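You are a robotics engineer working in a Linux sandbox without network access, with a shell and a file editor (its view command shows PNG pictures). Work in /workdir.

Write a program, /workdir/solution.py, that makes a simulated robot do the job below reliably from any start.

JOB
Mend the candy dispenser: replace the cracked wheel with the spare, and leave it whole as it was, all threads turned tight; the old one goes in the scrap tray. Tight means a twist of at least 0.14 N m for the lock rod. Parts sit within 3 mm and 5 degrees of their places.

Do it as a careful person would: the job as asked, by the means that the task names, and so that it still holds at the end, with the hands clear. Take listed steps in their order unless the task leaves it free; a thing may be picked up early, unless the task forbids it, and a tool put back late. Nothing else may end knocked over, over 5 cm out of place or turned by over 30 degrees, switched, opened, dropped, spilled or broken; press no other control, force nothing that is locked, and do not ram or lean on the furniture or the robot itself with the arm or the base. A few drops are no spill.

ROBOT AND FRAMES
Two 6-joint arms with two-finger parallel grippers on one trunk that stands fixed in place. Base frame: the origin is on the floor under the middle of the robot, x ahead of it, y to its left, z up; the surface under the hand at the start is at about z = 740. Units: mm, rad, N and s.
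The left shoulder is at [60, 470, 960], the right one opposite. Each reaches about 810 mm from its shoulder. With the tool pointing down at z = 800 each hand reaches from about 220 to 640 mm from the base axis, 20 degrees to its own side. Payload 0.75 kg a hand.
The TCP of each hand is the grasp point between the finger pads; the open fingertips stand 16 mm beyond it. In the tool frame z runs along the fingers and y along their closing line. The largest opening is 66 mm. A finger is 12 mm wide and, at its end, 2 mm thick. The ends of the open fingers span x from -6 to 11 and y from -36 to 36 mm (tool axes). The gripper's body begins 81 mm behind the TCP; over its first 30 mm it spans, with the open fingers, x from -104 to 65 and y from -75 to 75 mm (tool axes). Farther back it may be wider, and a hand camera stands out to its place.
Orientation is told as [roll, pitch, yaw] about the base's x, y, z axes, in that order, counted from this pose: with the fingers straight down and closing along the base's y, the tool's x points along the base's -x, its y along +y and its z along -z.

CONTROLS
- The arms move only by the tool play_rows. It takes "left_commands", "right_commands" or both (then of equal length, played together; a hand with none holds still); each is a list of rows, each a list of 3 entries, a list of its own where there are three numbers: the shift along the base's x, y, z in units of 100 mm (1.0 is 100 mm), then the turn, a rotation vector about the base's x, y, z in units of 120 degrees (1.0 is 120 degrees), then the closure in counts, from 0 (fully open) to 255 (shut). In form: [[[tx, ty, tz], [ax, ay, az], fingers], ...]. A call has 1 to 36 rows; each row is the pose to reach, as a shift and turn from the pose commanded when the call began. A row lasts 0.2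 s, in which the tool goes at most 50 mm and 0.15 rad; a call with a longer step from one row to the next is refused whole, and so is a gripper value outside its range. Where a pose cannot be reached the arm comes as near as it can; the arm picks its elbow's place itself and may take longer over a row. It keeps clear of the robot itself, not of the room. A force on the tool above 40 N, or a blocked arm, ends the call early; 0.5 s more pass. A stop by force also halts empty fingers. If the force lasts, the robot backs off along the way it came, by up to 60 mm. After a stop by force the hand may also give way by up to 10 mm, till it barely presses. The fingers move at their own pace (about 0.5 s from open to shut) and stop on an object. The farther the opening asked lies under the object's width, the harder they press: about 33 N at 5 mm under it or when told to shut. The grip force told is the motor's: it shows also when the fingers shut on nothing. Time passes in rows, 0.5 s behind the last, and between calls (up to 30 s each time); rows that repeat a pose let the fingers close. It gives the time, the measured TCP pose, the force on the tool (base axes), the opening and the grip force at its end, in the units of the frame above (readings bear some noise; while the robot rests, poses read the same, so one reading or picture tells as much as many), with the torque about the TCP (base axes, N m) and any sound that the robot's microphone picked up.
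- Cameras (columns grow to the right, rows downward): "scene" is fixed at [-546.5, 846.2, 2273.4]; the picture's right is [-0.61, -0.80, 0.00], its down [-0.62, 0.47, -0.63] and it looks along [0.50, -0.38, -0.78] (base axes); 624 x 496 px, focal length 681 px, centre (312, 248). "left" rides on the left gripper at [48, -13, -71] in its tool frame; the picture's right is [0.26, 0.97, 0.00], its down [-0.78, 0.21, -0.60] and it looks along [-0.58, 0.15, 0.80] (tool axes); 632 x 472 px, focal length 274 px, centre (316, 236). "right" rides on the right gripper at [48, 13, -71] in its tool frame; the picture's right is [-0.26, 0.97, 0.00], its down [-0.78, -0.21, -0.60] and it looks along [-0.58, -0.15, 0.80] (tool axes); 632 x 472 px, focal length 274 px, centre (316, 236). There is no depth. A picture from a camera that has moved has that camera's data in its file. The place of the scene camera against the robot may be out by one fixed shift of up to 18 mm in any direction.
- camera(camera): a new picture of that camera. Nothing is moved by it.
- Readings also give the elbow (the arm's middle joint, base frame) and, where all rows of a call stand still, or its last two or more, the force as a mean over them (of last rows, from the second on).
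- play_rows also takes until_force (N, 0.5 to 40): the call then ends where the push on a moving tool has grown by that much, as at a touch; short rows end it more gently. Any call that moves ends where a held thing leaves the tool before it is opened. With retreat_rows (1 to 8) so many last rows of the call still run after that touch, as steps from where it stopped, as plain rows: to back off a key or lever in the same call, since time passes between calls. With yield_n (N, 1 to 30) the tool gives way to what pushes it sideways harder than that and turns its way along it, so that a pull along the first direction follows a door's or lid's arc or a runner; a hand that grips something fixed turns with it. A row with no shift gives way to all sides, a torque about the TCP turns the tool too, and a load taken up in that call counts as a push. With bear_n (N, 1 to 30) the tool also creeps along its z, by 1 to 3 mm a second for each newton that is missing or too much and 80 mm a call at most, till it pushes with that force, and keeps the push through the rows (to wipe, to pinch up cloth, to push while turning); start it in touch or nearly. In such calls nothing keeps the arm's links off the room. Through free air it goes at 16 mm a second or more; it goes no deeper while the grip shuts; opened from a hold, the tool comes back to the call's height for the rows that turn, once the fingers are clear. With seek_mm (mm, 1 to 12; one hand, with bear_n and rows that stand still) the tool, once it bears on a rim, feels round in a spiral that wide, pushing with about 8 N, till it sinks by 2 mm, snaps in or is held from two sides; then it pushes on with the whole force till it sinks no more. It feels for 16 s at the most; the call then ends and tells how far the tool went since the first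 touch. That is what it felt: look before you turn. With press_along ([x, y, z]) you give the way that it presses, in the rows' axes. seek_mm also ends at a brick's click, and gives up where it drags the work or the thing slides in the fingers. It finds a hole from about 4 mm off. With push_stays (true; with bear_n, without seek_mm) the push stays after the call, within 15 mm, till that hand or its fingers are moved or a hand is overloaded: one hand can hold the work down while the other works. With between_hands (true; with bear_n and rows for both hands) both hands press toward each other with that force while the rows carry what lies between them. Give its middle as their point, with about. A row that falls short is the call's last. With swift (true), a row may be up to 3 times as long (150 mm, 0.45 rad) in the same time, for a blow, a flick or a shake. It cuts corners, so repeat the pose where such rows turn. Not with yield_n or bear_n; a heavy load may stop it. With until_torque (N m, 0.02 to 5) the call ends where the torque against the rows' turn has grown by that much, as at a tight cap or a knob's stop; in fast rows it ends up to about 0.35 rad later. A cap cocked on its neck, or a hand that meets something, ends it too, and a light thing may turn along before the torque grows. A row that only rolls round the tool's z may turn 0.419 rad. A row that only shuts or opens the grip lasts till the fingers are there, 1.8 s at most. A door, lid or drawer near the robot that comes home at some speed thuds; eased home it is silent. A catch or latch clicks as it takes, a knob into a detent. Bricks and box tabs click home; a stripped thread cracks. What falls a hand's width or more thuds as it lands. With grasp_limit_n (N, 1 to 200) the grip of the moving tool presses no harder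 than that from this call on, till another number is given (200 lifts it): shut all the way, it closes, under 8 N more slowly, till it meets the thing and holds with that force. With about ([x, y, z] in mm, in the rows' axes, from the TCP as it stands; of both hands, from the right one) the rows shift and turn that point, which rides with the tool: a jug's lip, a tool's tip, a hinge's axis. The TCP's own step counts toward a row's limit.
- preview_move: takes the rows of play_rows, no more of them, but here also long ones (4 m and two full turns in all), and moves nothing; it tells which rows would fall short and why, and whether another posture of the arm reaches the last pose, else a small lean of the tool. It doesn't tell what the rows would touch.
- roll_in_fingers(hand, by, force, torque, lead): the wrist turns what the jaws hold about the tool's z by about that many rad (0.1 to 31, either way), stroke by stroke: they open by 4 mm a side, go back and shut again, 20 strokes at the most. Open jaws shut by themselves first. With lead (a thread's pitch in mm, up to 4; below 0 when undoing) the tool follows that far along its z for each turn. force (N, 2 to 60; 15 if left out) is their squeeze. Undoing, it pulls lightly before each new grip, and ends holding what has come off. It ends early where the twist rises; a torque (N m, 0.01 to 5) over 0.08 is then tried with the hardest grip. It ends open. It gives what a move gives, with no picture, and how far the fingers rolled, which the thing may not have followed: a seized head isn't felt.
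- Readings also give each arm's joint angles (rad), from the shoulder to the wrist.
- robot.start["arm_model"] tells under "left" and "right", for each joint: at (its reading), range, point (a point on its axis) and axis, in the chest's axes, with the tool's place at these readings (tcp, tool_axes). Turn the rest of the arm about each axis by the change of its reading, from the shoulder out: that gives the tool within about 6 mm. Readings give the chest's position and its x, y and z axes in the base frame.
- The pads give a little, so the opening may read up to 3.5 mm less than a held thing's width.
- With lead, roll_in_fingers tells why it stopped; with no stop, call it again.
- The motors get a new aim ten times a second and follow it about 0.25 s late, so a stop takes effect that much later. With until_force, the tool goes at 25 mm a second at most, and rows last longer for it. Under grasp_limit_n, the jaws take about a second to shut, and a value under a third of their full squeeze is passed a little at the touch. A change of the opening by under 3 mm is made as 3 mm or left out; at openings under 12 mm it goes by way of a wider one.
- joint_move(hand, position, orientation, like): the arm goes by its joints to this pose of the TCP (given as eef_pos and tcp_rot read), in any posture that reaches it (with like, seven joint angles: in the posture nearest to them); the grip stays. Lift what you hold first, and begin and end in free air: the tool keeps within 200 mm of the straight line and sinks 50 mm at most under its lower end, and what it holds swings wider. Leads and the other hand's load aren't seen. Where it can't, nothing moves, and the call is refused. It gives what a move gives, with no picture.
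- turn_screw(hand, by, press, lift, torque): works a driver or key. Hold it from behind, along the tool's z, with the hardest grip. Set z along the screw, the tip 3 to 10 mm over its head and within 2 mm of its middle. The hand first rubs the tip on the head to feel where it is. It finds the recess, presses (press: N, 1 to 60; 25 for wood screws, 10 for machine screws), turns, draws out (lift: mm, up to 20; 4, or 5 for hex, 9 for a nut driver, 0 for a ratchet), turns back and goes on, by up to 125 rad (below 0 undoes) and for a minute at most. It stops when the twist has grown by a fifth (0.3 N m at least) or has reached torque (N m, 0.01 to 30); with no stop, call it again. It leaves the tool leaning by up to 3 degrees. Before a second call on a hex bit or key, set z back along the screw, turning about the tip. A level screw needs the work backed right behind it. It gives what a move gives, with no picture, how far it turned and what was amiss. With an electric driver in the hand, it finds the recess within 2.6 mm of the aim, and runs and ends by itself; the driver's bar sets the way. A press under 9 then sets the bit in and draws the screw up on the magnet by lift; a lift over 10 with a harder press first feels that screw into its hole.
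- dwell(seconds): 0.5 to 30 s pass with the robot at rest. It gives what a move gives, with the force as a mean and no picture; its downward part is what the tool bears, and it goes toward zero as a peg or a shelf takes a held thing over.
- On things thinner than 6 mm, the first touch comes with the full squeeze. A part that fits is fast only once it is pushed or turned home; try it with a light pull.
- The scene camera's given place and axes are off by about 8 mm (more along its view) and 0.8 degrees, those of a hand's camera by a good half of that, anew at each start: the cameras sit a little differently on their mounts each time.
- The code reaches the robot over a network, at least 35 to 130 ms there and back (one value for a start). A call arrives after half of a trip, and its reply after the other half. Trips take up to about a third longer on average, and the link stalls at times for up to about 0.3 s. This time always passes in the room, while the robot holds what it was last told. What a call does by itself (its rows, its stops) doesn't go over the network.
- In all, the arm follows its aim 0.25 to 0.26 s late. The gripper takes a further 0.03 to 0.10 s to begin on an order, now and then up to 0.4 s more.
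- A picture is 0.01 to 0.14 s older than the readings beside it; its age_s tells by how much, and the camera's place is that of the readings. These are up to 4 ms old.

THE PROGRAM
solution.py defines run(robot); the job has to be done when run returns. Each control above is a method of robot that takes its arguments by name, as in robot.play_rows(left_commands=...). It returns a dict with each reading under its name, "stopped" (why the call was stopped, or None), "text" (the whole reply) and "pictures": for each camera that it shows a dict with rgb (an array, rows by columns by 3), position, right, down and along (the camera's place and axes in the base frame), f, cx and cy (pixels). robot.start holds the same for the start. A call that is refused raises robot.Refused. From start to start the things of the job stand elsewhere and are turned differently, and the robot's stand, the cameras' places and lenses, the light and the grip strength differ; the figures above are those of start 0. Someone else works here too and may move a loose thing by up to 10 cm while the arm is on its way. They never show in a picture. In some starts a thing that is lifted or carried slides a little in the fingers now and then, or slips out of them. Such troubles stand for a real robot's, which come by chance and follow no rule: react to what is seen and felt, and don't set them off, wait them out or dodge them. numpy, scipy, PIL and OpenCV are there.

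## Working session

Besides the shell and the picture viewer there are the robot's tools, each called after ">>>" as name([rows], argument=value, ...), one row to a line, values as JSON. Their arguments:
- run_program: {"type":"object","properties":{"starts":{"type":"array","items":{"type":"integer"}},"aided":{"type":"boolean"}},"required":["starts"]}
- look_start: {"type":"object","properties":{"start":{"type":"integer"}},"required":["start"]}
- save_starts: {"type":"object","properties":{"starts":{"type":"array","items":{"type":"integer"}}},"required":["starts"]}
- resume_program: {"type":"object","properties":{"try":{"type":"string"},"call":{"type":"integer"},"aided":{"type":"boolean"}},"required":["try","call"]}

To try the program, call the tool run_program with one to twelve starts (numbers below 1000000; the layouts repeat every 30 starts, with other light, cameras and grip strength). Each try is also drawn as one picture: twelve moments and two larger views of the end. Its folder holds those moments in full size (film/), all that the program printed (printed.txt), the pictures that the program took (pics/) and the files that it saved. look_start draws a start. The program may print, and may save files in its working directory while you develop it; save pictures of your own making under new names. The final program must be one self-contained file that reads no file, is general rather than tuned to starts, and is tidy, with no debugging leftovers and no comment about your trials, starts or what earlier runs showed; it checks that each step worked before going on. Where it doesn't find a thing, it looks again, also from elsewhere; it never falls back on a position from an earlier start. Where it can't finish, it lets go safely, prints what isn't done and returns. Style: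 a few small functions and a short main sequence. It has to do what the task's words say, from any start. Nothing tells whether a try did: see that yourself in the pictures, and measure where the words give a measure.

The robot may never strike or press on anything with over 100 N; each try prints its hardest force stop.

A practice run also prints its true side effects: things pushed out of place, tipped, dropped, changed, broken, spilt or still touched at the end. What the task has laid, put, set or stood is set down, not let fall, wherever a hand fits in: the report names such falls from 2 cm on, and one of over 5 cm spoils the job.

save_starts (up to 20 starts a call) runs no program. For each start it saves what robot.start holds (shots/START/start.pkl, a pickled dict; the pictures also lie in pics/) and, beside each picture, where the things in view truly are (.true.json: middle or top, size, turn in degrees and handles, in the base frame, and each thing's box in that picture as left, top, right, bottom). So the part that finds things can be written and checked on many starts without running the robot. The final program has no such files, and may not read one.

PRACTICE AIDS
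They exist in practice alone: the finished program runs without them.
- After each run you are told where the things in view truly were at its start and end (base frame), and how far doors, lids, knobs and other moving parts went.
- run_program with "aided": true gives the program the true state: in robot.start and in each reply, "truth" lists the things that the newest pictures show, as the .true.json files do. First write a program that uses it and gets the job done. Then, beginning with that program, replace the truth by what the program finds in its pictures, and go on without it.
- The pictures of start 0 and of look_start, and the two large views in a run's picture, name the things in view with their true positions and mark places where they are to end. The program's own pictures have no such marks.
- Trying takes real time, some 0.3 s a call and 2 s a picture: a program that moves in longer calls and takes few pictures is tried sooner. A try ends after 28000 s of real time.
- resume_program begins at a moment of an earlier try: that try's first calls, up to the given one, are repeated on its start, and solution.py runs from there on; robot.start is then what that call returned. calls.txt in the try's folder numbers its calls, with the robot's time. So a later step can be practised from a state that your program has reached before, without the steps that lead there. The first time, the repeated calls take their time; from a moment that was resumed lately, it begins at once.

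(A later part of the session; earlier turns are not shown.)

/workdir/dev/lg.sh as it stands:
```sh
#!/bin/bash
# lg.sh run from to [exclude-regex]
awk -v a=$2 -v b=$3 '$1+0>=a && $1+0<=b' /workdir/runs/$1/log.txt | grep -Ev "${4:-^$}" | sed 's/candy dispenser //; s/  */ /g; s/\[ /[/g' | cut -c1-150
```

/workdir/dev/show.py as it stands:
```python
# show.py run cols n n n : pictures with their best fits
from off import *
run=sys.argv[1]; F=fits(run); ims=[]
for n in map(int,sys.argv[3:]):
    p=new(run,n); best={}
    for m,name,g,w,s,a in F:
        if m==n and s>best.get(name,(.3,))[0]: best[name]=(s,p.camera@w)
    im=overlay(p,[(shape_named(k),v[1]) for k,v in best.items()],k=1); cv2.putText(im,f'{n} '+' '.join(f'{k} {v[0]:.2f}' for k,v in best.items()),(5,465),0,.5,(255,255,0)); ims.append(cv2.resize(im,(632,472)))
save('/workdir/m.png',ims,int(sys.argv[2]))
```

```bash
cd /workdir; dev/lg.sh 039_start0 236 259 | head -70
```

```text
236 505.9 PIC 54 left [316.8 406. 910. ][0.2 0.1]y-13.9 err [-0. 0. -0.8 3. -0.2] 1.1
236 505.9 fit LID (0.87 [339.7 399. 740.2][-0.2 -0. ]y60.0) d [-0.9 -0.2 0.2] c0.85
236 505.9 plan left lid <1> 
236 505.9 plan -> ([2.1 -2.1 34. ][0. -0.]y-45.0 [290.5 212.8 912. ][0. 0.]y-0.2)
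236 505.9 pick left lid [2.1 -2.1 34. ][0. -0.]y-45.0 
237 509.7 go 10 [342.6 400.9 875.3][0.3 -0.1]y15.2 miss [0.6 1.1 -0.9] F7
238 509.7 PIC 55 left [342.6 400.9 875.3][0.3 -0.1]y15.2 err [-0. 0. -0.8 3. -0.1] 1.0
238 509.7 fit LID (0.86 [339.8 399.2 740.4][-0.2 -0. ]y59.9) d [0.2 0.1 0.4] c0.82
239 511.4 jaws 56.7 57.0 [342.9 400.8 875.3][0.3 -0.1]y15.3 F2
240 513.8 go 6 [342.1 398.8 809.7][0.2 -0. ]y15.5 miss [-0.6 -1. 0.4] F6
241 516.2 go 7 [342.9 399.8 775.7][0.2 0.1]y15.5 miss [0. 0. 1.3] F6
242 517.6 jaws 0 36.3 [343. 399.6 775.6][0.4 0. ]y15.5 F3
242 517.6 fetch -> [290.5 212.8 912. ][0. 0.]y-0.2
242 517.6 line_up left [290.5 212.8 912. ][0. 0.]y-0.2 
242 517.6 glance left dispenser 
243 525.4 TRUE lid [350. 401. 754. 31. 0.]
243 525.4 TRUE lock rod [427. 365. 1021. -28. 3.]
244 526.2 go 32 [417.4 359.2 1038.8][-0.2 0. ]y-48.0 miss [-0.5 -1.4 -1.2] F6
245 526.2 PIC 56 left [417.4 359.2 1038.8][-0.2 0. ]y-48.0 err [-0. -0. -0.8 3.1 -0.2] 0.5
245 526.2 fit LID (0.23 [417.4 362.6 1004.3][0.8 -0.5]y-3.5) d [2. 0.9 0.8] c-0.17
245 526.2 fit LID (0.21 [409.4 358.4 992.5][18.1 9.3]y-5.4) d [0.4 0.4 -0. ] c0.15
245 526.2 fit DISC_BRIGHT (0.83 [289.1 214.7 834.2][0. -0.]y-28.7) d [3.5 1.9 0.2] c0.94
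246 531.5 TRUE lock rod [303. 215. 953. -25. 3.]
246 531.5 go 16 [292.3 210.3 970.5][0.2 -0.2]y-44.6 miss [-0.2 -0.1 -0.8] F6
247 531.5 PIC 57 left [292.3 210.3 970.5][0.2 -0.2]y-44.6 err [-0. -0. -0.8 3.1 -0.2] 0.5
247 531.5 fit LID (0.23 [287.2 213.6 934.8][0.2 -1.3]y-0.1) d [-3.2 1. -0.3] c-0.14
247 531.5 fit LID (0.28 [295.6 208.1 928.2][-9.6 12.5]y1.2) d [1.5 1.1 1.2] c0.21
247 531.5 enter left [290.6 212.8 912. ][0. 0.]y-0.2 6 
248 533.6 TRUE lock rod [303. 216. 952. -24. 3.]
248 533.6 go 3 [293.2 211.5 969.9][-0.2 -0. ]y-44.2 miss [0.7 1.1 -1.5] F6
249 533.6 PIC 58 left [293.2 211.5 969.9][-0.2 -0. ]y-44.2 err [-0. -0. -0.8 3.1 -0.2] 0.5
249 533.6 fit LID (0.21 [292.5 215.7 934.6][1.6 -1. ]y0.3) d [1.4 1.8 0. ] c-0.13
249 533.6 fit LID (0.34 [300.8 210.8 923.4][-17.3 4.7]y1.1) d [2.6 -1.2 -0.3] c0.13
250 535.9 TRUE lock rod [303. 215. 940. -24. 3.]
250 535.9 go 4 [293.3 210.1 957.1][-0.1 -0.1]y-44.2 miss [0.8 -0.3 -0.2] F5
251 537.7 TRUE lock rod [303. 215. 930. -24. 3.]
251 537.7 go 4 [292.6 210.4 948. ][-0.1 -0.1]y-44.1 miss [0.1 0. 0.7] F5
252 539.3 TRUE lock rod [303. 215. 925. -24. 3.]
252 539.3 go 3 [292.7 210.5 943. ][-0.2 -0. ]y-44.1 miss [0.1 0.1 -0.3] F5
253 540.9 TRUE lock rod [302. 216. 923. -24. 3.]
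253 540.9 go 3 [292.2 211. 940.8][-0.2 0. ]y-44.2 miss [-0.4 0.6 0.5] F4
254 542.5 TRUE lock rod [302. 216. 920. -24. 3.]
254 542.5 go 3 [292.1 211. 937.9][-0.1 -0.1]y-44.1 miss [-0.5 0.6 0.6] F5
255 544.0 TRUE lock rod [302. 216. 917. -24. 3.]
255 544.0 go 3 [292.1 210.6 934.3][-0.2 -0. ]y-44.1 miss [-0.4 0.2 0. ] F6
255 544.0 TROUBLE nothing bears the lid
255 544.0 recover nothing bears the lid 
256 546.0 TRUE lock rod [302. 216. 935. -24. 3.]
256 546.0 go 4 [291.6 211.2 952.4][-0.2 -0. ]y-44.1 miss [-0.5 0.7 -1.9] F9
256 546.0 set_down left [320. 0. 740.][0. 0.]y-29.6 
257 553.7 TRUE lock rod [333. 2. 790. -55. 3.]
257 553.7 go 30 [320. -3.4 807.6][0.1 0. ]y-74.5 miss [-0.5 -0.4 2.3] F9
258 553.7 PIC 59 left [320. -3.4 807.6][0.1 0. ]y-74.5 err [-0. -0. -0.8 3.1 -0.2] 0.5
258 553.7 fit LID (0.10 [318.6 0.6 771.8][-0.5 0.3]y-30.0) d [-1. 0.9 -0.4] c0.02
258 553.7 fit LID (0.07 [326.8 -2.5 773.6][-17.4 5.4]y-30.6) d [-0.1 0.2 -0.1] c0.03
259 556.5 TRUE lock rod [336. -1. 790. -54. 5.]
259 556.5 go 6 [326.1 -10.1 806.5][1.2 -2.2]y-74.5 miss [5.5 -7. 21.2] F20
259 556.5 TROUBLE something is in the way of the lid
259 556.5 recover something is in the way of the lid 
```

```bash
cd /workdir; for f in runs/03[3-9]_start*/log.txt; do grep -n "STOPPED.*left the tool" $f | while IFS=: read ln rest; do echo "== $f"; head -$ln $f | grep -E " (pick|jaws 0|go) " | tail -2 | sed 's/  */ /g' | cut -c1-110; sed -n "$ln,$((ln+8))p" $f | grep -vE "TROUBLE|recover" | sed 's/  */ /g; s/the held.*//' | cut -c1-110 | head -5; done; done; cd dev; python3 show.py 039_start0 2 55 56
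```

```text
== runs/033_start16/log.txt
153 343.0 go 4 [314. -75. 765.8][0.3 0.4]y-10.4 miss [ 0.7 -0.4 -0.2]
154 344.4 jaws 0 22.2 [314.8 -74.6 766.4][0.4 0.4]y-10.3
155 346.6 STOPPED stopped in row 6 (right hand): 
155 346.6 TRUE cracked wheel [299. -63. 751. -79. 0.]
156 348.1 jaws 41.3 41.7 [317.4 -70.4 850.8][1. 1.4]y-10.5
157 350.3 go 5 [320.1 -66.6 896.8][2.2 3.2]y-10.5 miss [ 3.3 4.6 14. ]
158 351.4 scrap cracked wheel 
== runs/033_start2/log.txt
 66 145.6 jaws 0 30.5 [414.7 52.7 964.5][-0. 0.3]y179.7
 70 155.2 jaws 0 30.5 [415.3 51.9 969.9][ 0.3 -0. ]y179.6
 71 157.1 STOPPED stopped in row 7 (left hand): 
 71 157.1 TRUE candy dispenser base [404. 33. 802. -67. 0.]
 71 157.1 TRUE brush disc [414. 37. 843. -66. 0.]
 71 157.1 TRUE candy dispenser globe [414. 36. 876. -67. 0.]
 71 157.1 TRUE candy dispenser lid [414. 36. 926. -66. 0.]
== runs/033_start2/log.txt
106 221.0 jaws 0 30.4 [408.7 36.7 966.8][0.1 0.2]y175.1
110 230.5 jaws 0 30.5 [409.3 36.3 970.2][ 0.2 -0.2]y175.1
111 232.4 STOPPED stopped in row 7 (left hand): 
111 232.4 TRUE candy dispenser base [400. 17. 802. -38. 0.]
111 232.4 TRUE brush disc [406. 25. 843. -37. 0.]
111 232.4 TRUE candy dispenser globe [406. 26. 876. -39. 0.]
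111 232.4 TRUE candy dispenser lid [405. 26. 926. -38. 0.]
== runs/033_start2/log.txt
140 284.4 jaws 0 30.5 [399.6 25.2 958. ][-0.6 0.7]y155.7
144 293.9 jaws 0 30.5 [401.3 27.4 959.3][-0.8 0.9]y155.9
145 297.0 STOPPED stopped in row 11 (left hand): 
145 297.0 TRUE candy dispenser base [420. 4. 805. 38. 4.]
145 297.0 TRUE brush disc [416. 14. 845. 38. 4.]
145 297.0 TRUE candy dispenser globe [418. 15. 878. 39. 4.]
145 297.0 TRUE candy dispenser lid [421. 18. 928. 42. 4.]
== runs/039_start10/log.txt
129 289.9 go 6 [422.9 191.1 836.3][-0. -0.1]y-33.3 miss [0.2 0.1 0.3] F5
130 291.3 jaws 0 22.7 [422.7 190.6 837.1][-0.2 -0.1]y-33.4 F11
131 293.5 STOPPED stopped in row 6 (left hand): 
131 293.5 TRUE cracked wheel [417. 193. 821. -94. 0.]
132 295.5 jaws 41.3 41.4 [423.4 188.1 903.9][ 0.1 -0.2]y-33.3 F5
133 297.7 go 5 [422.5 189.3 932.5][-0.3 0.2]y-33.5 miss [-0.9 1. -3.4] F8
134 300.1 go 6 [400.5 208.6 936.4][-0.1 0.2]y-37.5 miss [-0.3 0.9 -4.6] F16
== runs/039_start15/log.txt
259 566.0 go 7 [422.4 338.7 774.7][ 0.5 -0.3]y-14.2 miss [ 0.3 -0. 0.3] F6
260 567.4 jaws 0 37.0 [422.3 338.7 774. ][ 0.4 -0.4]y-14.3 F3
261 569.6 STOPPED stopped in row 6 (left hand): 
261 569.6 TRUE candy dispenser lid [ 413. 331. 754. -107. 0.]
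261 569.6 TRUE lock rod [ 412. 330. 826. -112. 1.]
262 571.3 TRUE lock rod [ 413. 330. 790. -117. 0.]
262 571.3 jaws 56.7 56.8 [423.4 338.8 850.6][ 0.3 -0.2]y-14.2 F3
== runs/039_start16/log.txt
220 486.9 go 6 [502.5 489.8 827.7][ 0.2 -0. ]y-1.3 miss [-0.3 -0.9 -1. ] F3
221 488.2 jaws 0 2.1 [502.4 489.8 827.7][ 0.2 -0. ]y-1.3 F1
222 491.0 STOPPED stopped in row 8 (left hand): 
222 491.0 TRUE candy dispenser globe [497. 544. 782. -92. 0.]
223 492.5 jaws 23.2 23.1 [502.5 489.7 945.5][ 0.3 -0.1]y-1.2 F9
224 494.7 go 5 [501.7 490.2 972. ][ 0. -0.]y-1.0 miss [-0.6 0.4 -4. ] F8
224 494.7 put_back globe 
== runs/039_start4/log.txt
141 314.5 go 7 [398.1 29.5 767.4][ 5.4 16.7]y73.8 miss [0.5 0.4 0.8] F18
142 315.9 jaws 0 21.8 [398.4 30.5 767.8][ 5.4 16.8]y73.7 F1
143 319.8 STOPPED stopped in row 14 (right hand): 
143 319.8 TRUE cracked wheel [458. -82. 751. -19. 0.]
144 321.4 jaws 41.3 41.5 [ 480.3 -148.6 813. ][14.2 9.4]y36.8 F2
145 323.5 go 5 [ 471.5 -155.2 839.8][14.1 9. ]y36.6 miss [-0.9 -1.3 -3.8] F16
145 323.5 scrap cracked wheel 
== runs/039_start8/log.txt
111 248.5 go 7 [448. 115.5 857.2][ 0. -0.2]y-39.1 miss [-0.4 0.2 1.1] F7
112 249.9 jaws 0 22.8 [448.3 115.7 857.1][ 0.1 -0.1]y-39.1 F1
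113 252.7 STOPPED stopped in row 8 (left hand): 
113 252.7 TRUE brush disc [442. 122. 843. -40. 0.]
114 254.3 jaws 41.3 41.1 [447.8 115.2 946.5][ 0. -0.2]y-39.2 F5
115 256.6 go 5 [447.9 115.3 973.4][-0.2 -0. ]y-39.2 miss [ 0.1 -0. -5.1] F6
116 259.4 go 7 [428.4 135.2 958. ][-0.4 0.6]y-42.4 miss [ 0.8 1.1 -5. ] F8
```

View /workdir/m.png

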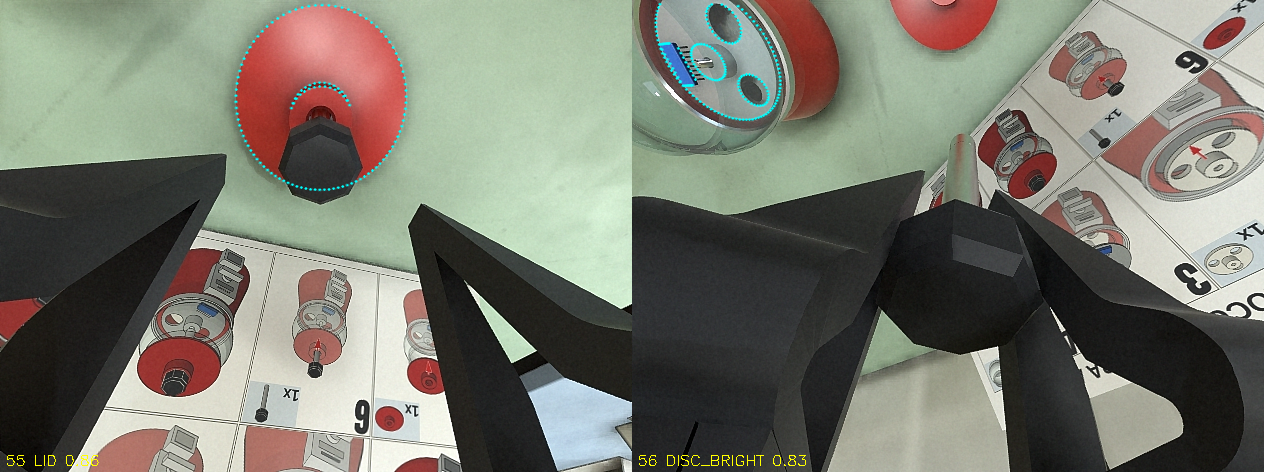

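```bash
cd /workdir; ls runs | grep -E "^0(19|22|23)"; ls runs/022*/ | head -20; tail -25 runs/022*/log.txt | cut -c1-170
```

```text
019_start0
022_start0
023_start0
calls.txt
film
film.png
log.txt
p00.T
p00.pkl
p01.T
p01.pkl
p02.T
p02.pkl
p03.T
p03.pkl
p04.T
p04.pkl
p05.T
p05.pkl
p06.T
p06.pkl
p07.T
p07.pkl
pic 23 base [297, 203, 802] y-29 t0 disc [370, 118, 749] y-21 t0 wheel [303, 211, 861] y-29 t0
left move [292.61 208.37 905.  ] miss [ 3.45 -3.63  4.46 -0.58 -0.37  0.03] qerr [-2.1 -6.  -9.   3.2 -8.  -5.5] f [-0.9  1.  -7.7] w 21.3 [16.1  6.9]
pic 24 base [297, 203, 802] y-29 t0 disc [370, 118, 749] y-21 t0 wheel [307, 206, 893] y-29 t1
left move [292.61 208.37 940.  ] miss [ 0.26 -1.13  0.21 -0.52 -0.44 -0.13] qerr [ 2.5  2.7 -4.2 -1.7  1.3  0.2] f [-0.1  0.2 -8.7] w 21.3 [16.1  6.9]
pic 25 base [297, 203, 802] y-29 t0 disc [370, 118, 749] y-21 t0 wheel [304, 209, 924] y-29 t1
left move [280.  50. 940.] miss [-1.36  1.57 -7.73  0.81 -0.08  0.33] qerr [  4.3   7.5  14.3  -8.  -10.   11.9] f [-6.8 15.  -3.9] w 21.3 [16.1  6.9]
pic 26 base [297, 203, 802] y-29 t0 disc [370, 118, 749] y-21 t0 wheel [290, 53, 915] y-29 t1
left move [280.  50. 790.] miss [-0.41  3.38 -0.97  0.34 -0.06  0.54] qerr [-1.  -4.2 12.2 -4.5 -3.3 11.1] f [ 0.1 -1.2  3.9] w 21.3 [16.1  6.9]
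pic 27 base [297, 203, 802] y-29 t0 disc [370, 118, 749] y-21 t0 wheel [291, 56, 772] y-29 t0
left move [280.  50. 775.] miss [ 0.34  0.26 -0.35 -0.26 -0.13  0.15] qerr [ -2.5  -4.7  10.8   4.7 -15.9 -12.2] f [-5.1 11.6  2.5] w 21.3 [16.1  6.9]
pic 28 base [297, 203, 802] y-29 t0 disc [370, 118, 749] y-21 t0 wheel [292, 52, 758] y-29 t0
left move [280.   50.  766.5] miss [ 0.48 -0.84  1.62 -0.39 -0.24  0.16] qerr [ 0.2 -2.4 -2.1 -0.9  1.5  0.9] f [-3.1  5.3  4. ] w 21.3 [16.1  6.9]
pic 29 base [297, 203, 802] y-29 t0 disc [370, 118, 749] y-21 t0 wheel [292, 51, 751] y-29 t1
jaws 40 40.3 0.1 [279.65  49.44 766.27]
left move [280.  50. 800.] miss [-0.07 -0.83  0.95 -0.17 -0.05  0.23] qerr [ 1.9  1.  -5.7 -2.9  6.2  2.9] f [-0.6  0.3 -7.3] w 40.3 [16.1  6.9]
pic 30 base [297, 203, 802] y-29 t0 disc [370, 118, 749] y-21 t0 wheel [292, 51, 751] y-29 t0
left move [280.  50. 850.] miss [ 0.43 -1.32  0.22 -0.1   0.06  0.27] qerr [ 0.   5.  -9.7  1.2  6.7  0.2] f [-0.6  1.4 -8.5] w 40.3 [16.1  6.9]
pic 31 base [297, 203, 802] y-29 t0 disc [370, 118, 749] y-21 t0 wheel [292, 51, 751] y-29 t0
left move [280.  50. 940.] miss [ 0.76 -1.88 -0.04 -0.13  0.12  0.11] qerr [ -0.    7.1 -11.3   1.2   4.3  -3. ] f [-1.5  0.9 -7.7] w 40.3 [16.1  6.9]
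pic 32 base [297, 203, 802] y-29 t0 disc [370, 118, 749] y-21 t0 wheel [292, 51, 751] y-29 t0
left move [292.61 208.37 940.  ] miss [-0.17 -1.28  8.65 -1.09  0.31  0.25] qerr [ -5.  -14.5 -12.8  14.8  17.1  -8. ] f [  8.3 -10.4   1.1] w 40.3 [16.1  6.9]
pic 33 base [297, 203, 802] y-29 t0 disc [370, 118, 749] y-21 t0 wheel [292, 51, 751] y-29 t0
left move [292.61 208.37 900.  ] miss [-2.7   3.11 -2.28  0.16  0.17 -0.18] qerr [-0.3 -5.6 16.4  0.3 -6.7 -3.6] f [ 2.3 -2.3  5.8] w 40.3 [16.1  6.9]
pic 34 base [297, 203, 802] y-29 t0 disc [370, 118, 749] y-21 t0 wheel [292, 51, 751] y-29 t0
DUMP c
```

```bash
cd /workdir; dev/lg.sh 039_start29 137 142 | head -40; cd dev; python3 show.py 039_start29 2 $(awk '$1>=137&&$1<=142&&/PIC/{print $4}' ../runs/039_start29/log.txt | tail -2)
```

```text
137 323.1 go 27 [506.9 -216.2 872.6][-0.3 0.1]y29.1 miss [-2.5 1. -0.4] F4
138 323.1 PIC 26 right [506.9 -216.2 872.6][-0.3 0.1]y29.1 err [0.1 -0.6 3.2 -1.1 -0.5] 1.6
138 323.1 fit TRAY (0.88 [530.2 -199.5 739.1][1.3 2.2]y123.9) d [-1.4 0.3 -0.9] c0.99
138 323.1 fit TRAY (0.61 [522.1 -214.4 744.4][-0.2 0.5]y-145.5) d [-9.5 -14.6 4.4] c0.76
138 323.1 fetch right cracked wheel <24> 
138 323.1 plan right cracked wheel <24> 
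138 323.1 plan -> ([-3.5 -1.4 25.8][29.9 12.4]y22.5 [530.6 -196. 744. ][0. 0.]y79.5)
138 323.1 locate right cracked wheel 
139 329.0 go 19 [248. 66.5 948.4][0.1 -0.4]y70.6 miss [-0.5 -0.4 -2.6] F30
140 329.0 PIC 27 right [248. 66.5 948.4][0.1 -0.4]y70.6 err [-0.1 -0.6 3.6 -1.4 -1.3] 0.6
140 329.0 fit WHEEL_BROWN (0.93 [277.3 176.5 740.3][-0.2 -0. ]y70.2) d [1.3 2.1 0.3] c0.88
140 329.0 plan right cracked wheel <24> 
140 329.0 plan -> ([-3.5 -1.4 25.8][29.9 12.4]y22.5 [530.6 -196. 744. ][0. 0.]y79.5)
140 329.0 pick right cracked wheel [-3.5 -1.4 25.8][29.9 12.4]y22.5 
141 336.5 go 23 [278.6 154.7 794.9][-1.4 32.3]y92.6 miss [0.8 0. 2.5] F7
142 336.5 PIC 28 right [278.6 154.7 794.9][-1.4 32.3]y92.6 err [-0. -0.6 3.6 -1.3 -1.3] 0.7
142 336.5 fit WHEEL_BROWN (0.66 [275.5 177.9 740.9][0.1 0. ]y32.0) d [-1.4 1.4 0.9] c0.52
142 336.5 TROUBLE the cracked wheel is no longer where it was
142 336.5 recover the cracked wheel is no longer where it was 
```

View /workdir/m.png

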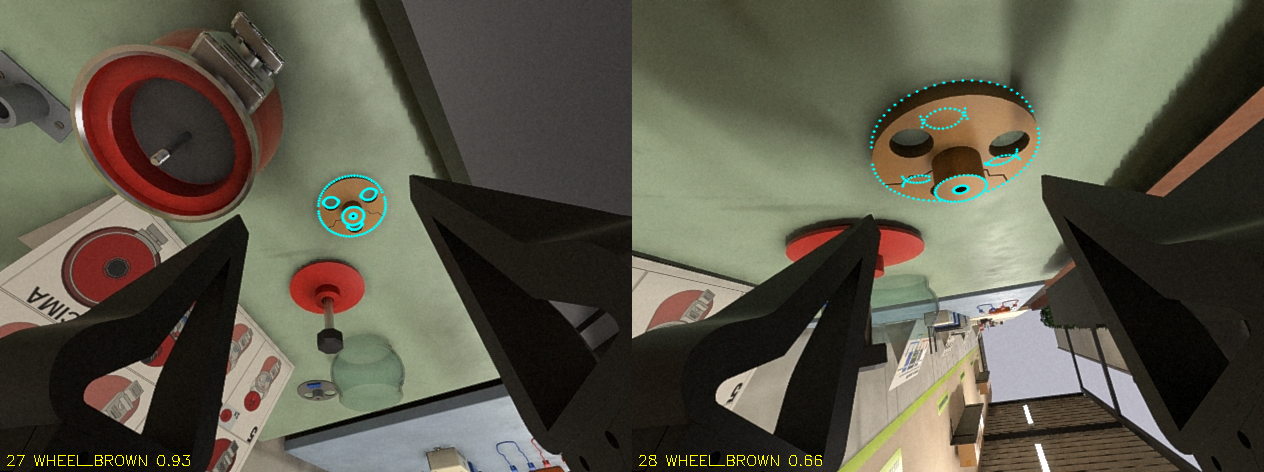

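```bash
cd /workdir; grep -n "disc \[370" runs/022_start0/log.txt | head -1; awk '/disc \[370/{exit} {print}' runs/022_start0/log.txt | tail -6 | sed 's/miss.*f \[/f [/' | cut -c1-190; for s in 5:28:48 8:362:369 15:330:337 16:351:358; do IFS=: read a b c <<< $s; echo "== $a"; dev/lg.sh 039_start$a $b $c 'fit|TRUE (brush|globe|spare|crack|leaf|scrap)|locate|PIC' | cut -c1-110 | head -24; done
```

```text
30:pic 9 base [297, 203, 802] y-29 t0 disc [370, 118, 749] y-21 t0 wheel [302, 212, 821] y-29 t0
left move [292.61 208.37 905.  ] f [-0.8 -0.3 -9.7] w 21.3 [15.2  6.5]
pic 7 base [297, 203, 802] y-29 t0 disc [302, 211, 891] y-29 t0 wheel [302, 212, 821] y-29 t0
left move [292.61 208.37 940.  ] f [ 0.6 -0.2 -7.6] w 21.3 [15.2  6.5]
pic 8 base [297, 203, 802] y-29 t0 disc [303, 211, 927] y-29 t0 wheel [302, 212, 821] y-29 t0
STOPPED stopped in row 6 (left hand): the held thing left the tool; the commanded pose is now the measured one
left move [400.  90. 940.] f [ 10.  -10.7   2.2] w 0.0 [15.2  6.5]
== 5
 29 64.8 go 8 [468.4 142.4 998. ][0.1 -0.3]y-38.4 miss [0.2 0.5 1. ] F25
 30 64.8 knob_rise -> (-0.00 [468.5 141.3 939.3][-0.1 0. ]y-0.9)
 31 67.6 go 7 [468.5 141. 956.3][-0.3 0.6]y-23.4 miss [0. -0.3 -4. ] F9
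 32 69.0 jaws 48.5 48.1 [468.2 140.6 955. ][-0.3 0.6]y-23.5 F11
 33 71.0 twist 2.36 at 2.095 mz 0.04 w 48.1 [468.5 141. 954.7][-0.3 0.7]y-158.2
 34 72.6 TRUE lid [470. 147. 926. -90. 0.]
 34 72.6 TRUE lock rod [470. 148. 908. -90. 0.]
 34 72.6 jaws 0 36.8 [468.5 141. 954.7][-0.3 0.7]y-158.2 F1
 34 72.6 TROUBLE the fingers missed the knob
 34 72.6 recover the fingers missed the knob 
 35 74.0 TRUE globe [470. 148. 876. -90. 0.]
 35 74.0 jaws 56.8 56.8 [468.5 141.1 954.7][-0.3 0.7]y-158.2 F7
 36 76.2 go 5 [468.4 141. 994.1][-0.3 0.7]y-158.4 miss [-0.3 0.4 -0.6] F24
 36 76.2 take_off_lid 
 36 76.2 knob_rise 
 37 82.0 go 23 [449.3 157. 1028.5][-0.2 0.1]y-38.8 miss [0.7 -0.2 -1.5] F22
 38 83.4 jaws 66.0 65.8 [449.3 157. 1028.5][-0.2 0.1]y-38.6 F2
 40 86.7 go 8 [468.6 140.8 996.2][-0. 0.2]y-39.1 miss [0.6 0.1 -0.8] F27
 41 86.7 knob_rise -> (0.00 [468. 141.2 939.6][-0.1 0.1]y-1.4)
 42 89.3 go 7 [467.9 142.6 961.6][0.2 0.1]y-23.9 miss [-0.1 1.4 1. ] F24
 43 91.1 go 3 [468.9 141.8 975.3][0.3 -0.1]y-23.9 miss [0.9 0.6 -0.3] F19
 44 93.1 go 4 [467.7 142. 953.5][0.2 -0. ]y-23.8 miss [-0.3 0.8 -7.1] F9
 45 94.5 jaws 48.5 48.7 [467.2 142.4 953.9][0.1 0.1]y-23.9 F3
 46 96.5 twist 2.36 at 2.103 mz 0.06 w 48.7 [467.9 141.5 953.8][0.4 -0.2]y-158.5
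== 8
362 749.3 TRUE lock rod [444. 123. 911. -43. 0.]
362 749.3 jaws 0 30.6 [448.4 115.2 958.6][-0.3 0.5]y111.9 F4
363 750.1 TRUE lock rod [445. 123. 911. -43. 0.]
364 753.3 TRUE lock rod [445. 123. 910. 47. 0.]
364 753.3 twist 4.71 at 1.999 mz 0.08 w 30.6 [450.7 117.6 957.5][-0.3 0.7]y-157.4
366 756.6 TRUE lid [444. 122. 926. -34. 0.]
366 756.6 jaws 48.5 48.6 [450.2 117.8 957.6][-0.5 0.7]y-157.5 F10
367 759.8 twist -4.71 at -2.704 mz -0.01 w 48.6 [446.6 114. 955.8][-0.6 0.6]y111.6
368 761.4 TRUE lid [444. 123. 926. -33. 0.]
368 761.4 TRUE lock rod [445. 123. 910. 48. 0.]
368 761.4 jaws 0 36.7 [447.8 114.9 955.7][-0.5 0.5]y112.0 F19
368 761.4 TROUBLE the fingers missed the knob
368 761.4 recover the fingers missed the knob 
369 762.8 jaws 56.7 56.8 [447.9 113.8 955.8][-0.2 0.6]y111.9 F2
== 15
330 699.0 jaws 0 30.5 [422.7 143. 957.3][-0.3 0.1]y101.6 F12
332 704.6 TRUE lid [410. 132. 926. -142. 0.]
332 704.6 TRUE lock rod [410. 133. 909. 35. 0.]
332 704.6 twist 4.71 at 2.203 mz 0.12 w 30.5 [422.9 143.4 957.1][-0.4 0.2]y-167.7
334 707.0 jaws 48.5 48.4 [422.9 143.5 957.3][-0.4 0.2]y-168.1 F14
335 710.2 twist -4.71 at -2.499 mz 0.01 w 48.4 [422.8 143.4 956. ][-0.3 0.1]y101.7
336 711.9 TRUE globe [410. 133. 876. -138. 0.]
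336 711.9 TRUE lid [410. 134. 926. -153. 0.]
336 711.9 jaws 0 36.1 [422.7 143.2 956.1][-0.4 0.1]y101.7 F8
336 711.9 TROUBLE the fingers missed the knob
336 711.9 recover the fingers missed the knob 
337 713.3 jaws 56.1 56.0 [423.3 142.5 956.1][-0.1 -0.1]y101.8 F16
== 16
351 712.4 TRUE lock rod [394. 74. 908. -144. 0.]
351 712.4 twist 0.16 at 2.088 mz 0.1 w 30.6 [399. 79.6 956.9][-0.3 0.6]y-167.2
352 713.4 TRUE lock rod [394. 74. 908. -153. 0.]
352 713.4 twist 0.16 at 2.248 mz 0.15 w 30.6 [399. 79.6 956.9][-0.2 0.5]y-176.4
353 714.4 TRUE lock rod [394. 74. 908. -162. 0.]
353 714.4 twist 0.16 at 2.410 mz 0.14 w 30.6 [398.9 79.6 956.9][-0.3 0.5]y174.4
355 716.7 jaws 48.5 48.6 [399. 79.7 955.9][-0.3 0.5]y174.1 F20
356 719.9 twist -4.71 at -2.286 mz -0.02 w 48.6 [398. 80.7 955.3][-0.4 0.9]y83.4
357 721.5 TRUE globe [394. 74. 876. -99. 0.]
357 721.5 TRUE lid [394. 75. 926. -111. 0.]
357 721.5 jaws 0 36.0 [398.1 80.6 955.5][-0.4 0.8]y83.9 F5
357 721.5 TROUBLE the fingers missed the knob
357 721.5 recover the fingers missed the knob 
358 722.8 jaws 56.0 56.1 [398.4 80.3 955. ][-0.4 0.7]y83.9 F18
```

```bash
cd /workdir; for s in 0 4 8 10 15 16 5 17; do echo -n "$s: "; grep -E "jaws 0 " runs/039_start$s/log.txt | awk '$5<29||$5>33{printf "%s ",$5}'; echo; done; cat > dev/st.py <<'E'
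# per-stroke summary: hand xyz at grip / after turn / after opening, lid-axis (disc) true xy and base yaw
import sys,re,numpy as np
for run in sys.argv[1:]:
    print('==',run); b=None; out=''; ref=None; on=False; last=None
    for l in open(f'/workdir/runs/{run}/log.txt'):
        v=[float(x) for x in re.findall(r'-?\d+\.?\d*',l[l.find('['):])] if '[' in l else []
        if 'TRUE brush' in l: d=v[:2]
        if 'TRUE candy dispenser base' in l: b=v[3]
        if 'knob_rise ->' in l: ref=np.array(v[:3]); ref[2]=900; out+='\nRISE'+l.split('(')[1].split()[0]+' '; d0=np.array(d); on=True
        if re.search(r' (set_aside|pick) ',l): on=False
        if not on: continue
        f=lambda v:'%.0f,%.0f,%.0f'%tuple(np.array(v[:3])-ref)
        if ' jaws 0 ' in l: out+=' ['+f(v)
        if ' twist ' in l and float(l.split(' w ')[1].split()[0])<40: last=f(v)+' m'+l.split('mz ')[1].split()[0][1:]
        if ' jaws 48.5' in l and last: out+=f' {last} B%.0f,%.0f,%.0f]'%(*(d-d0),b); last=None
    print(out.replace('-0,','0,'))
E
python3 dev/st.py 039_start4 039_start5 039_start8 039_start17
```

```text
0: 36.3 2.3 21.3 21.3 22.8 22.6 21.3 2.1 36.3 
4: 36.5 2.5 21.5 22.5 21.8 22.0 22.8 21.2 2.0 36.2 
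8: 37.1 3.1 22.8 21.4 22.8 22.8 21.4 21.4 2.0 36.7 36.0 36.7 
10: 36.4 3.1 23.0 22.7 22.1 22.7 23.0 23.0 2.5 36.1 
15: 37.0 3.4 23.0 22.7 22.7 22.7 23.0 3.4 37.0 37.0 36.1 
16: 36.9 2.1 22.8 22.8 21.9 22.8 22.8 2.1 3.0 36.6 36.0 
5: 36.8 36.8 36.5 3.2 22.9 22.6 22.0 22.9 22.9 22.9 2.6 36.5 
17: 36.9 2.7 21.3 22.8 22.8 22.8 21.3 1.9 36.9 
== 039_start4

RISE0.00  [-2,0,61 0,2,62 m0.11 B0,0,-70] [-2,0,62 0,2,63 m0.15 B0,0,-70] [-2,0,62 1,2,63 m0.09 B0,0,-70] [-2,0,62 2,3,63 m0.09 B0,2,-68] [-2,1,62 2,5,64 m0.09 B1,4,-65] [-1,1,64 1,5,64 m0.12 B-1,5,-63] [0,1,64 0,4,65 m0.05 B-2,5,-62] [-2,1,65 -1,4,65 m0.02 B-3,4,-61]
RISE5.49 
RISE5.58  [1,0,64 0,0,63 m.09 B0,0,-61] [0,0,62 0,0,61 m.03 B0,0,-61] [1,0,60 0,0,59 m.06 B0,0,-62] [1,0,59 0,0,58 m.11 B0,0,-62] [1,0,58 0,0,57 m.08 B1,1,-62] [1,0,57 1,0,57 m.02 B1,2,-63] [1,1,57 1,1,57 m.09 B1,2,-63] [1,0,58 1,2,57 m.57 B2,2,-63]
RISE0.00 
== 039_start5

RISE-0.00  [0,0,55
RISE0.00  [0,0,54
RISE-0.00  [-1,0,62 -2,-2,62 m0.05 B-2,-2,-88] [0,0,61 -2,-2,63 m0.05 B0,0,-85] [0,-1,63 -1,0,64 m0.06 B0,0,-85] [0,1,62 0,0,63 m0.04 B0,0,-85] [0,0,62 -1,0,62 m0.06 B0,0,-85] [0,0,65 0,0,66 m0.07 B0,0,-85] [1,0,66 -1,-1,67 m0.02 B0,0,-85] [0,0,69 -1,-1,70 m0.03 B0,-1,-84]
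RISE5.57 
RISE5.52  [0,0,72 -1,-1,71 m.04 B0,0,-84] [-1,0,71 -1,0,69 m.08 B0,0,-84] [-1,-1,67 -1,0,66 m.02 B0,0,-84] [-1,-1,69 -1,0,68 m.02 B0,0,-85] [-1,-1,68 0,0,67 m.05 B0,0,-85] [-1,0,65 0,0,64 m.06 B0,0,-85] [-1,0,66 0,0,65 m.04 B0,0,-85] [-1,0,64 -1,0,63 m.09 B0,0,-85] [-1,-1,66 -1,-1,65 m.55 B0,0,-85]
RISE0.00 
== 039_start8

RISE0.00  [-1,0,61 -1,0,61 m0.1 B0,1,-39] [0,0,61 -1,1,62 m0.08 B0,1,-39] [0,0,61 -1,0,62 m0.09 B0,1,-39] [0,0,62 -1,0,63 m0.1 B0,1,-39] [-1,1,63 -1,1,63 m0.04 B0,1,-39] [-1,0,63 -1,1,64 m0.06 B0,1,-39] [-1,1,64 -1,1,64 m0.04 B0,1,-39] [-1,1,64 -1,1,65 m0.05 B0,1,-39]
RISE-0.00 
RISE-0.00 
RISE5.85 
RISE5.86  [-2,0,64 0,0,64 m.08 B0,0,-40] [-1,-1,63 2,3,62 m.06 B1,0,-41] [0,0,61 3,3,61 m.06 B2,0,-41] [0,0,59 2,3,58 m.11 B2,0,-41] [0,0,59 3,3,58 m.08 B2,0,-41] [0,0,56
RISE2.38  [-1,-2,63 1,0,62 m.04 B0,0,-41] [0,-1,61 1,-1,60 m.08 B0,0,-41] [1,-2,60 0,0,58 m.09 B0,0,-42] [0,-1,58 1,0,58 m.52 B2,0,-43]
RISE-0.00 
== 039_start17

RISE0.00  [1,0,59 0,-1,60 m0.05 B0,0,-49] [1,0,60 0,-1,60 m0.05 B0,0,-49] [1,0,61 0,-1,61 m0.13 B0,0,-49] [1,0,61 0,-1,62 m0.04 B0,0,-49] [1,0,62 0,-1,63 m0.09 B0,0,-49] [1,0,63 0,-1,64 m0.07 B0,0,-49] [1,0,64 0,-1,64 m0.08 B0,0,-48] [1,0,64 0,-1,65 m0.02 B0,0,-49]
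RISE5.84 
RISE5.80  [1,-1,67 -1,-1,65 m.06 B0,0,-49] [1,-1,65 1,1,63 m.02 B1,1,-49] [0,-1,63 1,1,62 m.02 B1,1,-49] [1,-1,62 1,1,61 m.08 B1,2,-50] [0,-1,61 1,2,59 m.08 B2,2,-50] [0,-2,59 2,2,58 m.05 B2,2,-50] [0,-1,58 0,4,58 m.27 B4,7,-56]
RISE0.00 
```

```bash
cd /workdir; awk '/tighten_rod/{on=1} on&&/TRUE (brush)/{l=$0; sub(/.*\[/,"",l); split(l,a," "); b=a[1]" "a[2]" "a[4]} on&&/TRUE candy dispenser lid/{l=$0; sub(/.*\[/,"",l); split(l,a," "); c=a[4]} on&&/twist|jaws/{print $0,"B",b,"lid",c}' runs/039_start17/log.txt | sed 's/  */ /g; s/\[ /[/g' | cut -d' ' -f3- | tail -42
```

```text
twist 4.71 at 2.082 mz 0.08 w 30.4 [435.6 243.9 960.6][-0.4 0.1]y-151.5 B 437. 252. -50. lid -42.
jaws 48.5 48.6 [435.9 244.3 960.6][-0.3 0.3]y-151.7 F3 B 436. 253. -50. lid -42.
twist -4.71 at -2.619 mz -0.03 w 48.6 [435.8 242.6 960.5][-0.2 0.1]y117.7 B 436. 253. -50. lid -42.
jaws 0 30.8 [434.4 241.4 960.6][-0.3 0.2]y117.7 F3 B 437. 253. -50. lid -42.
twist 4.71 at 2.082 mz 0.08 w 30.4 [435.6 244.5 959.2][-0.5 0.2]y-151.5 B 437. 252. -50. lid -43.
jaws 48.5 48.6 [435.7 244.3 959.2][-0.5 0.1]y-151.8 F5 B 437. 253. -50. lid -43.
twist -4.71 at -2.621 mz -0.04 w 48.6 [435.5 242.5 959.2][-0.2 0.2]y117.7 B 437. 253. -50. lid -43.
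jaws 0 30.8 [434.7 241.2 959.2][-0.3 0.1]y117.8 F2 B 437. 253. -50. lid -43.
twist 4.71 at 2.083 mz 0.05 w 30.4 [436.2 244.4 958.3][-0.4 0.2]y-151.5 B 437. 252. -51. lid -43.
jaws 48.5 48.6 [436.2 244.1 958.3][-0.4 0.2]y-151.8 F5 B 437. 253. -51. lid -43.
twist -4.71 at -2.620 mz -0.01 w 48.6 [435.9 242.8 957.3][-0.2 0.2]y117.7 B 437. 253. -51. lid -43.
jaws 0 30.8 [434.7 241.9 957.5][-0.3 0.3]y117.7 F6 B 437. 254. -51. lid -43.
twist 0.16 at -2.469 mz 0.04 w 30.8 [434.3 241.5 957.4][-0.4 0.2]y108.9 B 437. 253. -51. lid -43.
twist 0.16 at -2.311 mz 0.06 w 30.8 [434. 241.2 957. ][-0.4 0.1]y99.8 B 437. 254. -51. lid -43.
twist 0.16 at -2.154 mz 0.06 w 30.8 [433.7 241. 957. ][-0.5 0.2]y90.8 B 438. 254. -51. lid -43.
twist 0.16 at -1.995 mz 0.07 w 30.8 [433.3 241.1 957.2][-0.6 0.2]y81.6 B 438. 254. -51. lid -43.
twist 0.16 at -1.831 mz 0.05 w 30.8 [432.9 241. 957.3][-0.7 0.2]y72.2 B 438. 254. -51. lid -44.
twist 0.16 at -1.669 mz 0.06 w 30.8 [432.9 241. 957.3][-0.8 0.2]y63.0 B 438. 254. -52. lid -44.
twist 0.16 at -1.509 mz 0.08 w 30.8 [432.8 240.9 957.3][-0.8 0.2]y53.8 B 438. 254. -52. lid -44.
twist 0.16 at -1.347 mz 0.08 w 30.8 [432.6 240.8 957.3][-0.9 0.2]y44.5 B 438. 253. -52. lid -44.
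twist 0.16 at -1.200 mz 0.13 w 30.8 [432.4 240.9 957.3][-0.9 0.3]y36.0 B 438. 253. -52. lid -44.
twist 0.16 at -1.042 mz 0.19 w 30.8 [432. 241.5 957.2][-1. 0.3]y27.0 B 439. 254. -52. lid -45.
twist 0.04 at -0.991 mz 0.15 w 30.8 [431.9 241.6 957.2][-1.1 0.4]y24.1 B 439. 254. -53. lid -45.
twist 0.16 at -0.840 mz 0.22 w 30.8 [432. 242.2 957.3][-1. 0.3]y15.5 B 439. 254. -53. lid -45.
twist 0.04 at -0.794 mz 0.16 w 30.8 [431.9 242.3 957.4][-1. 0.4]y12.9 B 439. 254. -53. lid -45.
twist 0.16 at -0.642 mz 0.21 w 30.8 [432.4 242.9 957.3][-1.1 0.5]y4.2 B 439. 254. -53. lid -45.
twist 0.04 at -0.594 mz 0.22 w 30.8 [432.4 243. 957.4][-1. 0.4]y1.5 B 439. 254. -53. lid -45.
twist 0.04 at -0.560 mz 0.19 w 30.8 [432.5 243.1 957.4][-1. 0.5]y-0.5 B 439. 254. -53. lid -46.
twist 0.04 at -0.517 mz 0.22 w 30.8 [432.6 243.3 957.4][-1. 0.5]y-2.9 B 439. 254. -54. lid -46.
twist 0.04 at -0.478 mz 0.19 w 30.8 [432.8 243.9 957.5][-1. 0.6]y-5.1 B 439. 254. -54. lid -46.
twist 0.04 at -0.433 mz 0.22 w 30.4 [433.1 244.4 957.6][-1. 0.6]y-7.6 B 440. 255. -54. lid -47.
twist 0.04 at -0.397 mz 0.26 w 30.4 [433.1 244.6 957.5][-1. 0.5]y-9.6 B 440. 255. -55. lid -47.
twist 0.04 at -0.355 mz 0.23 w 30.4 [433.3 245. 957.5][-1. 0.6]y-12.0 B 440. 255. -55. lid -48.
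twist 0.04 at -0.318 mz 0.31 w 30.4 [433.3 245.4 957.6][-1. 0.6]y-14.1 B 440. 255. -56. lid -48.
twist 0.04 at -0.288 mz 0.36 w 30.4 [433.3 245.5 957.6][-0.9 0.6]y-15.8 B 440. 256. -56. lid -48.
twist 0.04 at -0.246 mz 0.32 w 30.4 [433.5 245.7 957.6][-0.9 0.6]y-18.2 B 440. 256. -56. lid -48.
twist 0.04 at -0.200 mz 0.33 w 30.4 [433.6 245.9 957.6][-1. 0.6]y-20.7 B 440. 256. -56. lid -48.
twist 0.04 at -0.159 mz 0.37 w 30.4 [433.8 246.1 957.6][-1. 0.6]y-23.1 B 440. 256. -56. lid -48.
twist 0.04 at -0.122 mz 0.35 w 30.4 [433.9 246.3 957.6][-1. 0.5]y-25.1 B 440. 256. -56. lid -48.
twist 0.04 at -0.075 mz 0.27 w 30.4 [434. 246.4 957.6][-1. 0.6]y-27.8 B 441. 256. -56. lid -48.
jaws 48.5 48.6 [436. 244. 957.9][-0.3 0. ]y-28.8 F10 B 439. 258. -56. lid -47.
jaws 66.0 65.4 [411.2 256.1 1030.4][-0. 0.]y-31.7 F5 B 439. 258. -56. lid -47.
```

```bash
cd /workdir; for s in 8:275:287 18:251:262; do IFS=: read a b c <<< $s; echo "== $a"; dev/lg.sh 039_start$a $b $c 'KNOB|TRUE (spare|crack|leaf|scrap)|locate|PIC' | cut -c1-110 | head -34; done; dev/lg.sh 039_start9 268 284 'KNOB|TRUE (spare|crack|leaf|scrap)|locate|PIC' | cut -c1-110 | head -30
```

```text
== 8
275 597.5 TRUE lid [442. 123. 935. -38. 1.]
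275 597.5 TRUE lock rod [442. 124. 916. -55. 1.]
275 597.5 go 4 [444.8 116.5 955.5][-0.7 0.2]y-46.1 miss [-1.2 0.1 -0.6] F6
276 599.6 TRUE lid [443. 122. 948. -35. 8.]
276 599.6 TRUE lock rod [444. 121. 929. -54. 8.]
276 599.6 go 4 [445.3 115.6 968. ][-0.3 0.2]y-46.1 miss [-0.8 -0.8 -3.1] F9
277 601.6 TRUE lid [443. 122. 940. -35. 8.]
277 601.6 TRUE lock rod [445. 121. 921. -54. 8.]
277 601.6 go 4 [445.4 115.9 960.3][-0. -0.1]y-46.1 miss [-0.6 -0.4 4.2] F24
278 603.8 TRUE globe [443. 123. 876. -34. 0.]
278 603.8 TRUE lid [443. 123. 927. -33. 1.]
278 603.8 TRUE lock rod [445. 122. 910. -52. 7.]
278 603.8 go 5 [446. 116.5 947.7][0.3 -0.2]y-46.2 miss [-0. 0.1 1.5] F4
279 605.4 TRUE globe [443. 122. 876. -34. 0.]
279 605.4 TRUE lid [444. 122. 926. -32. 0.]
279 605.4 TRUE lock rod [446. 121. 909. -52. 6.]
279 605.4 go 3 [447.2 115.5 946.9][0.6 -0.4]y-46.3 miss [1.2 -0.9 4.8] F21
280 606.8 jaws 56.7 56.1 [447. 115.2 946.4][0.5 -0.5]y-46.3 F13
281 610.0 go 9 [446.4 116. 1047.7][0.7 -0.5]y-46.6 miss [0.3 0. -0.8] F29
282 612.7 go 7 [425.3 135. 1033.2][0.4 -0.3]y-42.6 miss [-0.5 0. 3.2] F26
283 614.1 jaws 66.0 66.0 [425.3 134.9 1033.3][0.4 -0.4]y-42.5 F4
284 614.1 fit LID (0.94 [445.1 117.6 912. ][0.4 0. ]y-1.0) d [0.9 -0.6 0. ] c1.00
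284 614.1 sits_home lid 
284 614.1 knob_rise 
285 614.1 fit LID (0.94 [445.3 117.5 912. ][0.4 0. ]y-1.1) d [-0.1 -0. 0. ] c1.00
286 617.6 go 8 [446.2 117.2 998.9][0.3 -0.1]y-42.4 miss [0.4 0.1 1.9] F28
287 617.6 fit LID (0.96 [445.9 116.9 912. ][0.2 -0.1]y-1.2) d [0.1 -0.3 0. ] c1.00
287 617.6 knob_rise -> (-0.00 [445.4 117.5 938.8][-0.1 0.1]y-7.3)
287 617.6 sits_home -> False
287 617.6 TROUBLE the lid does not sit right
287 617.6 recover the lid does not sit right 
== 18
251 557.9 fit LID (0.98 [411.8 117. 936.1][0.1 0.2]y-1.1) d [0. 0. -0.] c0.95
252 559.8 TRUE lid [408. 108. 936. -91. 0.]
252 559.8 TRUE lock rod [407. 108. 917. -88. 0.]
252 559.8 go 4 [414.7 115.7 956.3][-0. -0.5]y-46.7 miss [0.4 0.1 0.6] F3
253 561.6 TRUE globe [407. 107. 876. -81. 0.]
253 561.6 TRUE lid [407. 106. 926. -94. 0.]
253 561.6 TRUE lock rod [407. 104. 909. -136. 6.]
253 561.6 go 4 [414. 113.6 948.3][0.1 -0.8]y-46.8 miss [-0.3 -2. 2.6] F19
254 563.4 TRUE globe [408. 107. 876. -81. 0.]
254 563.4 go 4 [414.2 113.6 948.3][0.3 -1. ]y-46.9 miss [-0.2 -2. 6.6] F18
255 564.8 jaws 56.7 57.3 [414.6 113.5 947.6][0.2 -0.9]y-46.8 F9
256 568.0 go 9 [415.6 114.6 1050. ][0.2 -1. ]y-46.7 miss [1.3 -0.4 0.4] F20
257 570.6 go 7 [394.5 134.9 1030. ][0.2 0.1]y-45.1 miss [-0.2 -0.6 -0. ] F19
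258 572.0 jaws 66.0 66.0 [394.1 134.5 1029.8][-0. -0.1]y-45.1 F4
259 572.0 fit LID (0.95 [412.4 115.6 912.5][-0.1 -0.1]y-1.3) d [0.2 2.9 0.5] c1.00
259 572.0 sits_home lid 
259 572.0 knob_rise 
260 572.0 fit LID (0.96 [411.9 116.2 912.5][-0.1 -0.1]y-1.2) d [-0. 0. 0.5] c1.00
261 575.5 go 8 [411.6 115.5 996. ][0. -0.1]y-45.3 miss [-0.5 -0.7 -1. ] F21
262 575.5 fit LID (0.97 [411.7 116. 912.4][-0.1 -0. ]y-1.1) d [-0.3 -0.2 0.4] c1.00
262 575.5 knob_rise -> (0.00 [411.2 117.3 940.2][0.2 0.3]y43.9)
262 575.5 sits_home -> False
262 575.5 TROUBLE the lid does not sit right
262 575.5 recover the lid does not sit right 
268 605.4 jaws 56.7 56.9 [445.3 338. 875.9][0.5 -0.1]y-16.2 F3
269 607.8 go 6 [446.1 339. 809.1][0.4 -0.1]y-16.6 miss [0.2 -0.5 0.7] F6
270 610.2 go 7 [446.3 339.8 773.1][0.6 -0.2]y-16.8 miss [0.3 0.3 -0.4] F5
271 611.7 TRUE lid [443. 331. 754. -91. 0.]
271 611.7 TRUE lock rod [443. 331. 790. -97. 0.]
271 611.7 jaws 0 36.0 [446.5 339.9 773.2][0.8 -0.2]y-16.7 F4
271 611.7 fetch -> [441.6 137.2 912. ][0. 0.]y-0.5
271 611.7 line_up left [441.6 137.2 912. ][0. 0.]y-0.5 
271 611.7 glance left dispenser 
272 619.3 TRUE lid [282. 7. 1016. -116. 1.]
272 619.3 TRUE lock rod [282. 8. 998. -122. 1.]
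272 619.3 go 31 [296.4 9.8 1038.7][0. -0.]y-41.0 miss [0.9 2.2 -1.3] F27
273 619.3 fit LID (0.99 [292.6 13.1 1005.5][0.4 -0.3]y4.6) d [-0.6 1.2 0.5] c0.96
273 619.3 fit DISC_BRIGHT (0.77 [449.3 130.8 834.1][0. -0.]y-122.7) d [2.7 -1.1 0.1] c0.83
274 623.9 TRUE lid [441. 120. 947. -121. 1.]
274 623.9 TRUE lock rod [441. 120. 929. -127. 1.]
274 623.9 go 14 [451.8 126.5 967.2][0.2 0. ]y-46.3 miss [-0.7 -1. -2.1] F23
275 623.9 fit LID (0.99 [448.5 130.1 933.9][0.2 -0.3]y-0.8) d [0. 0. -0.1] c0.94
275 623.9 enter left [449.3 130.8 912. ][0. 0.]y-0.8 6 
276 625.9 TRUE lid [441. 119. 954. -121. 1.]
276 625.9 TRUE lock rod [441. 120. 936. -127. 1.]
276 625.9 go 3 [451.9 126.5 974.1][0.2 0. ]y-46.2 miss [-0.6 -0.9 4.8] F9
277 625.9 fit LID (0.98 [448.5 130.1 940.8][0.2 -0.3]y-0.7) d [-0. 0. 0.] c0.95
278 628.4 TRUE lid [441. 120. 933. -121. 1.]
278 628.4 TRUE lock rod [441. 121. 914. -127. 1.]
278 628.4 go 5 [451.2 126.8 952.1][-0.2 0.4]y-46.5 miss [-1.2 -0.6 -3.2] F5
279 630.4 TRUE lid [442. 120. 950. -121. 0.]
279 630.4 TRUE lock rod [442. 120. 932. -127. 0.]
279 630.4 go 4 [452.3 126.9 970.1][0.5 -0.2]y-46.4 miss [-0.1 -0.6 -0.2] F9
280 632.6 TRUE lid [442. 120. 932. -121. 0.]
```

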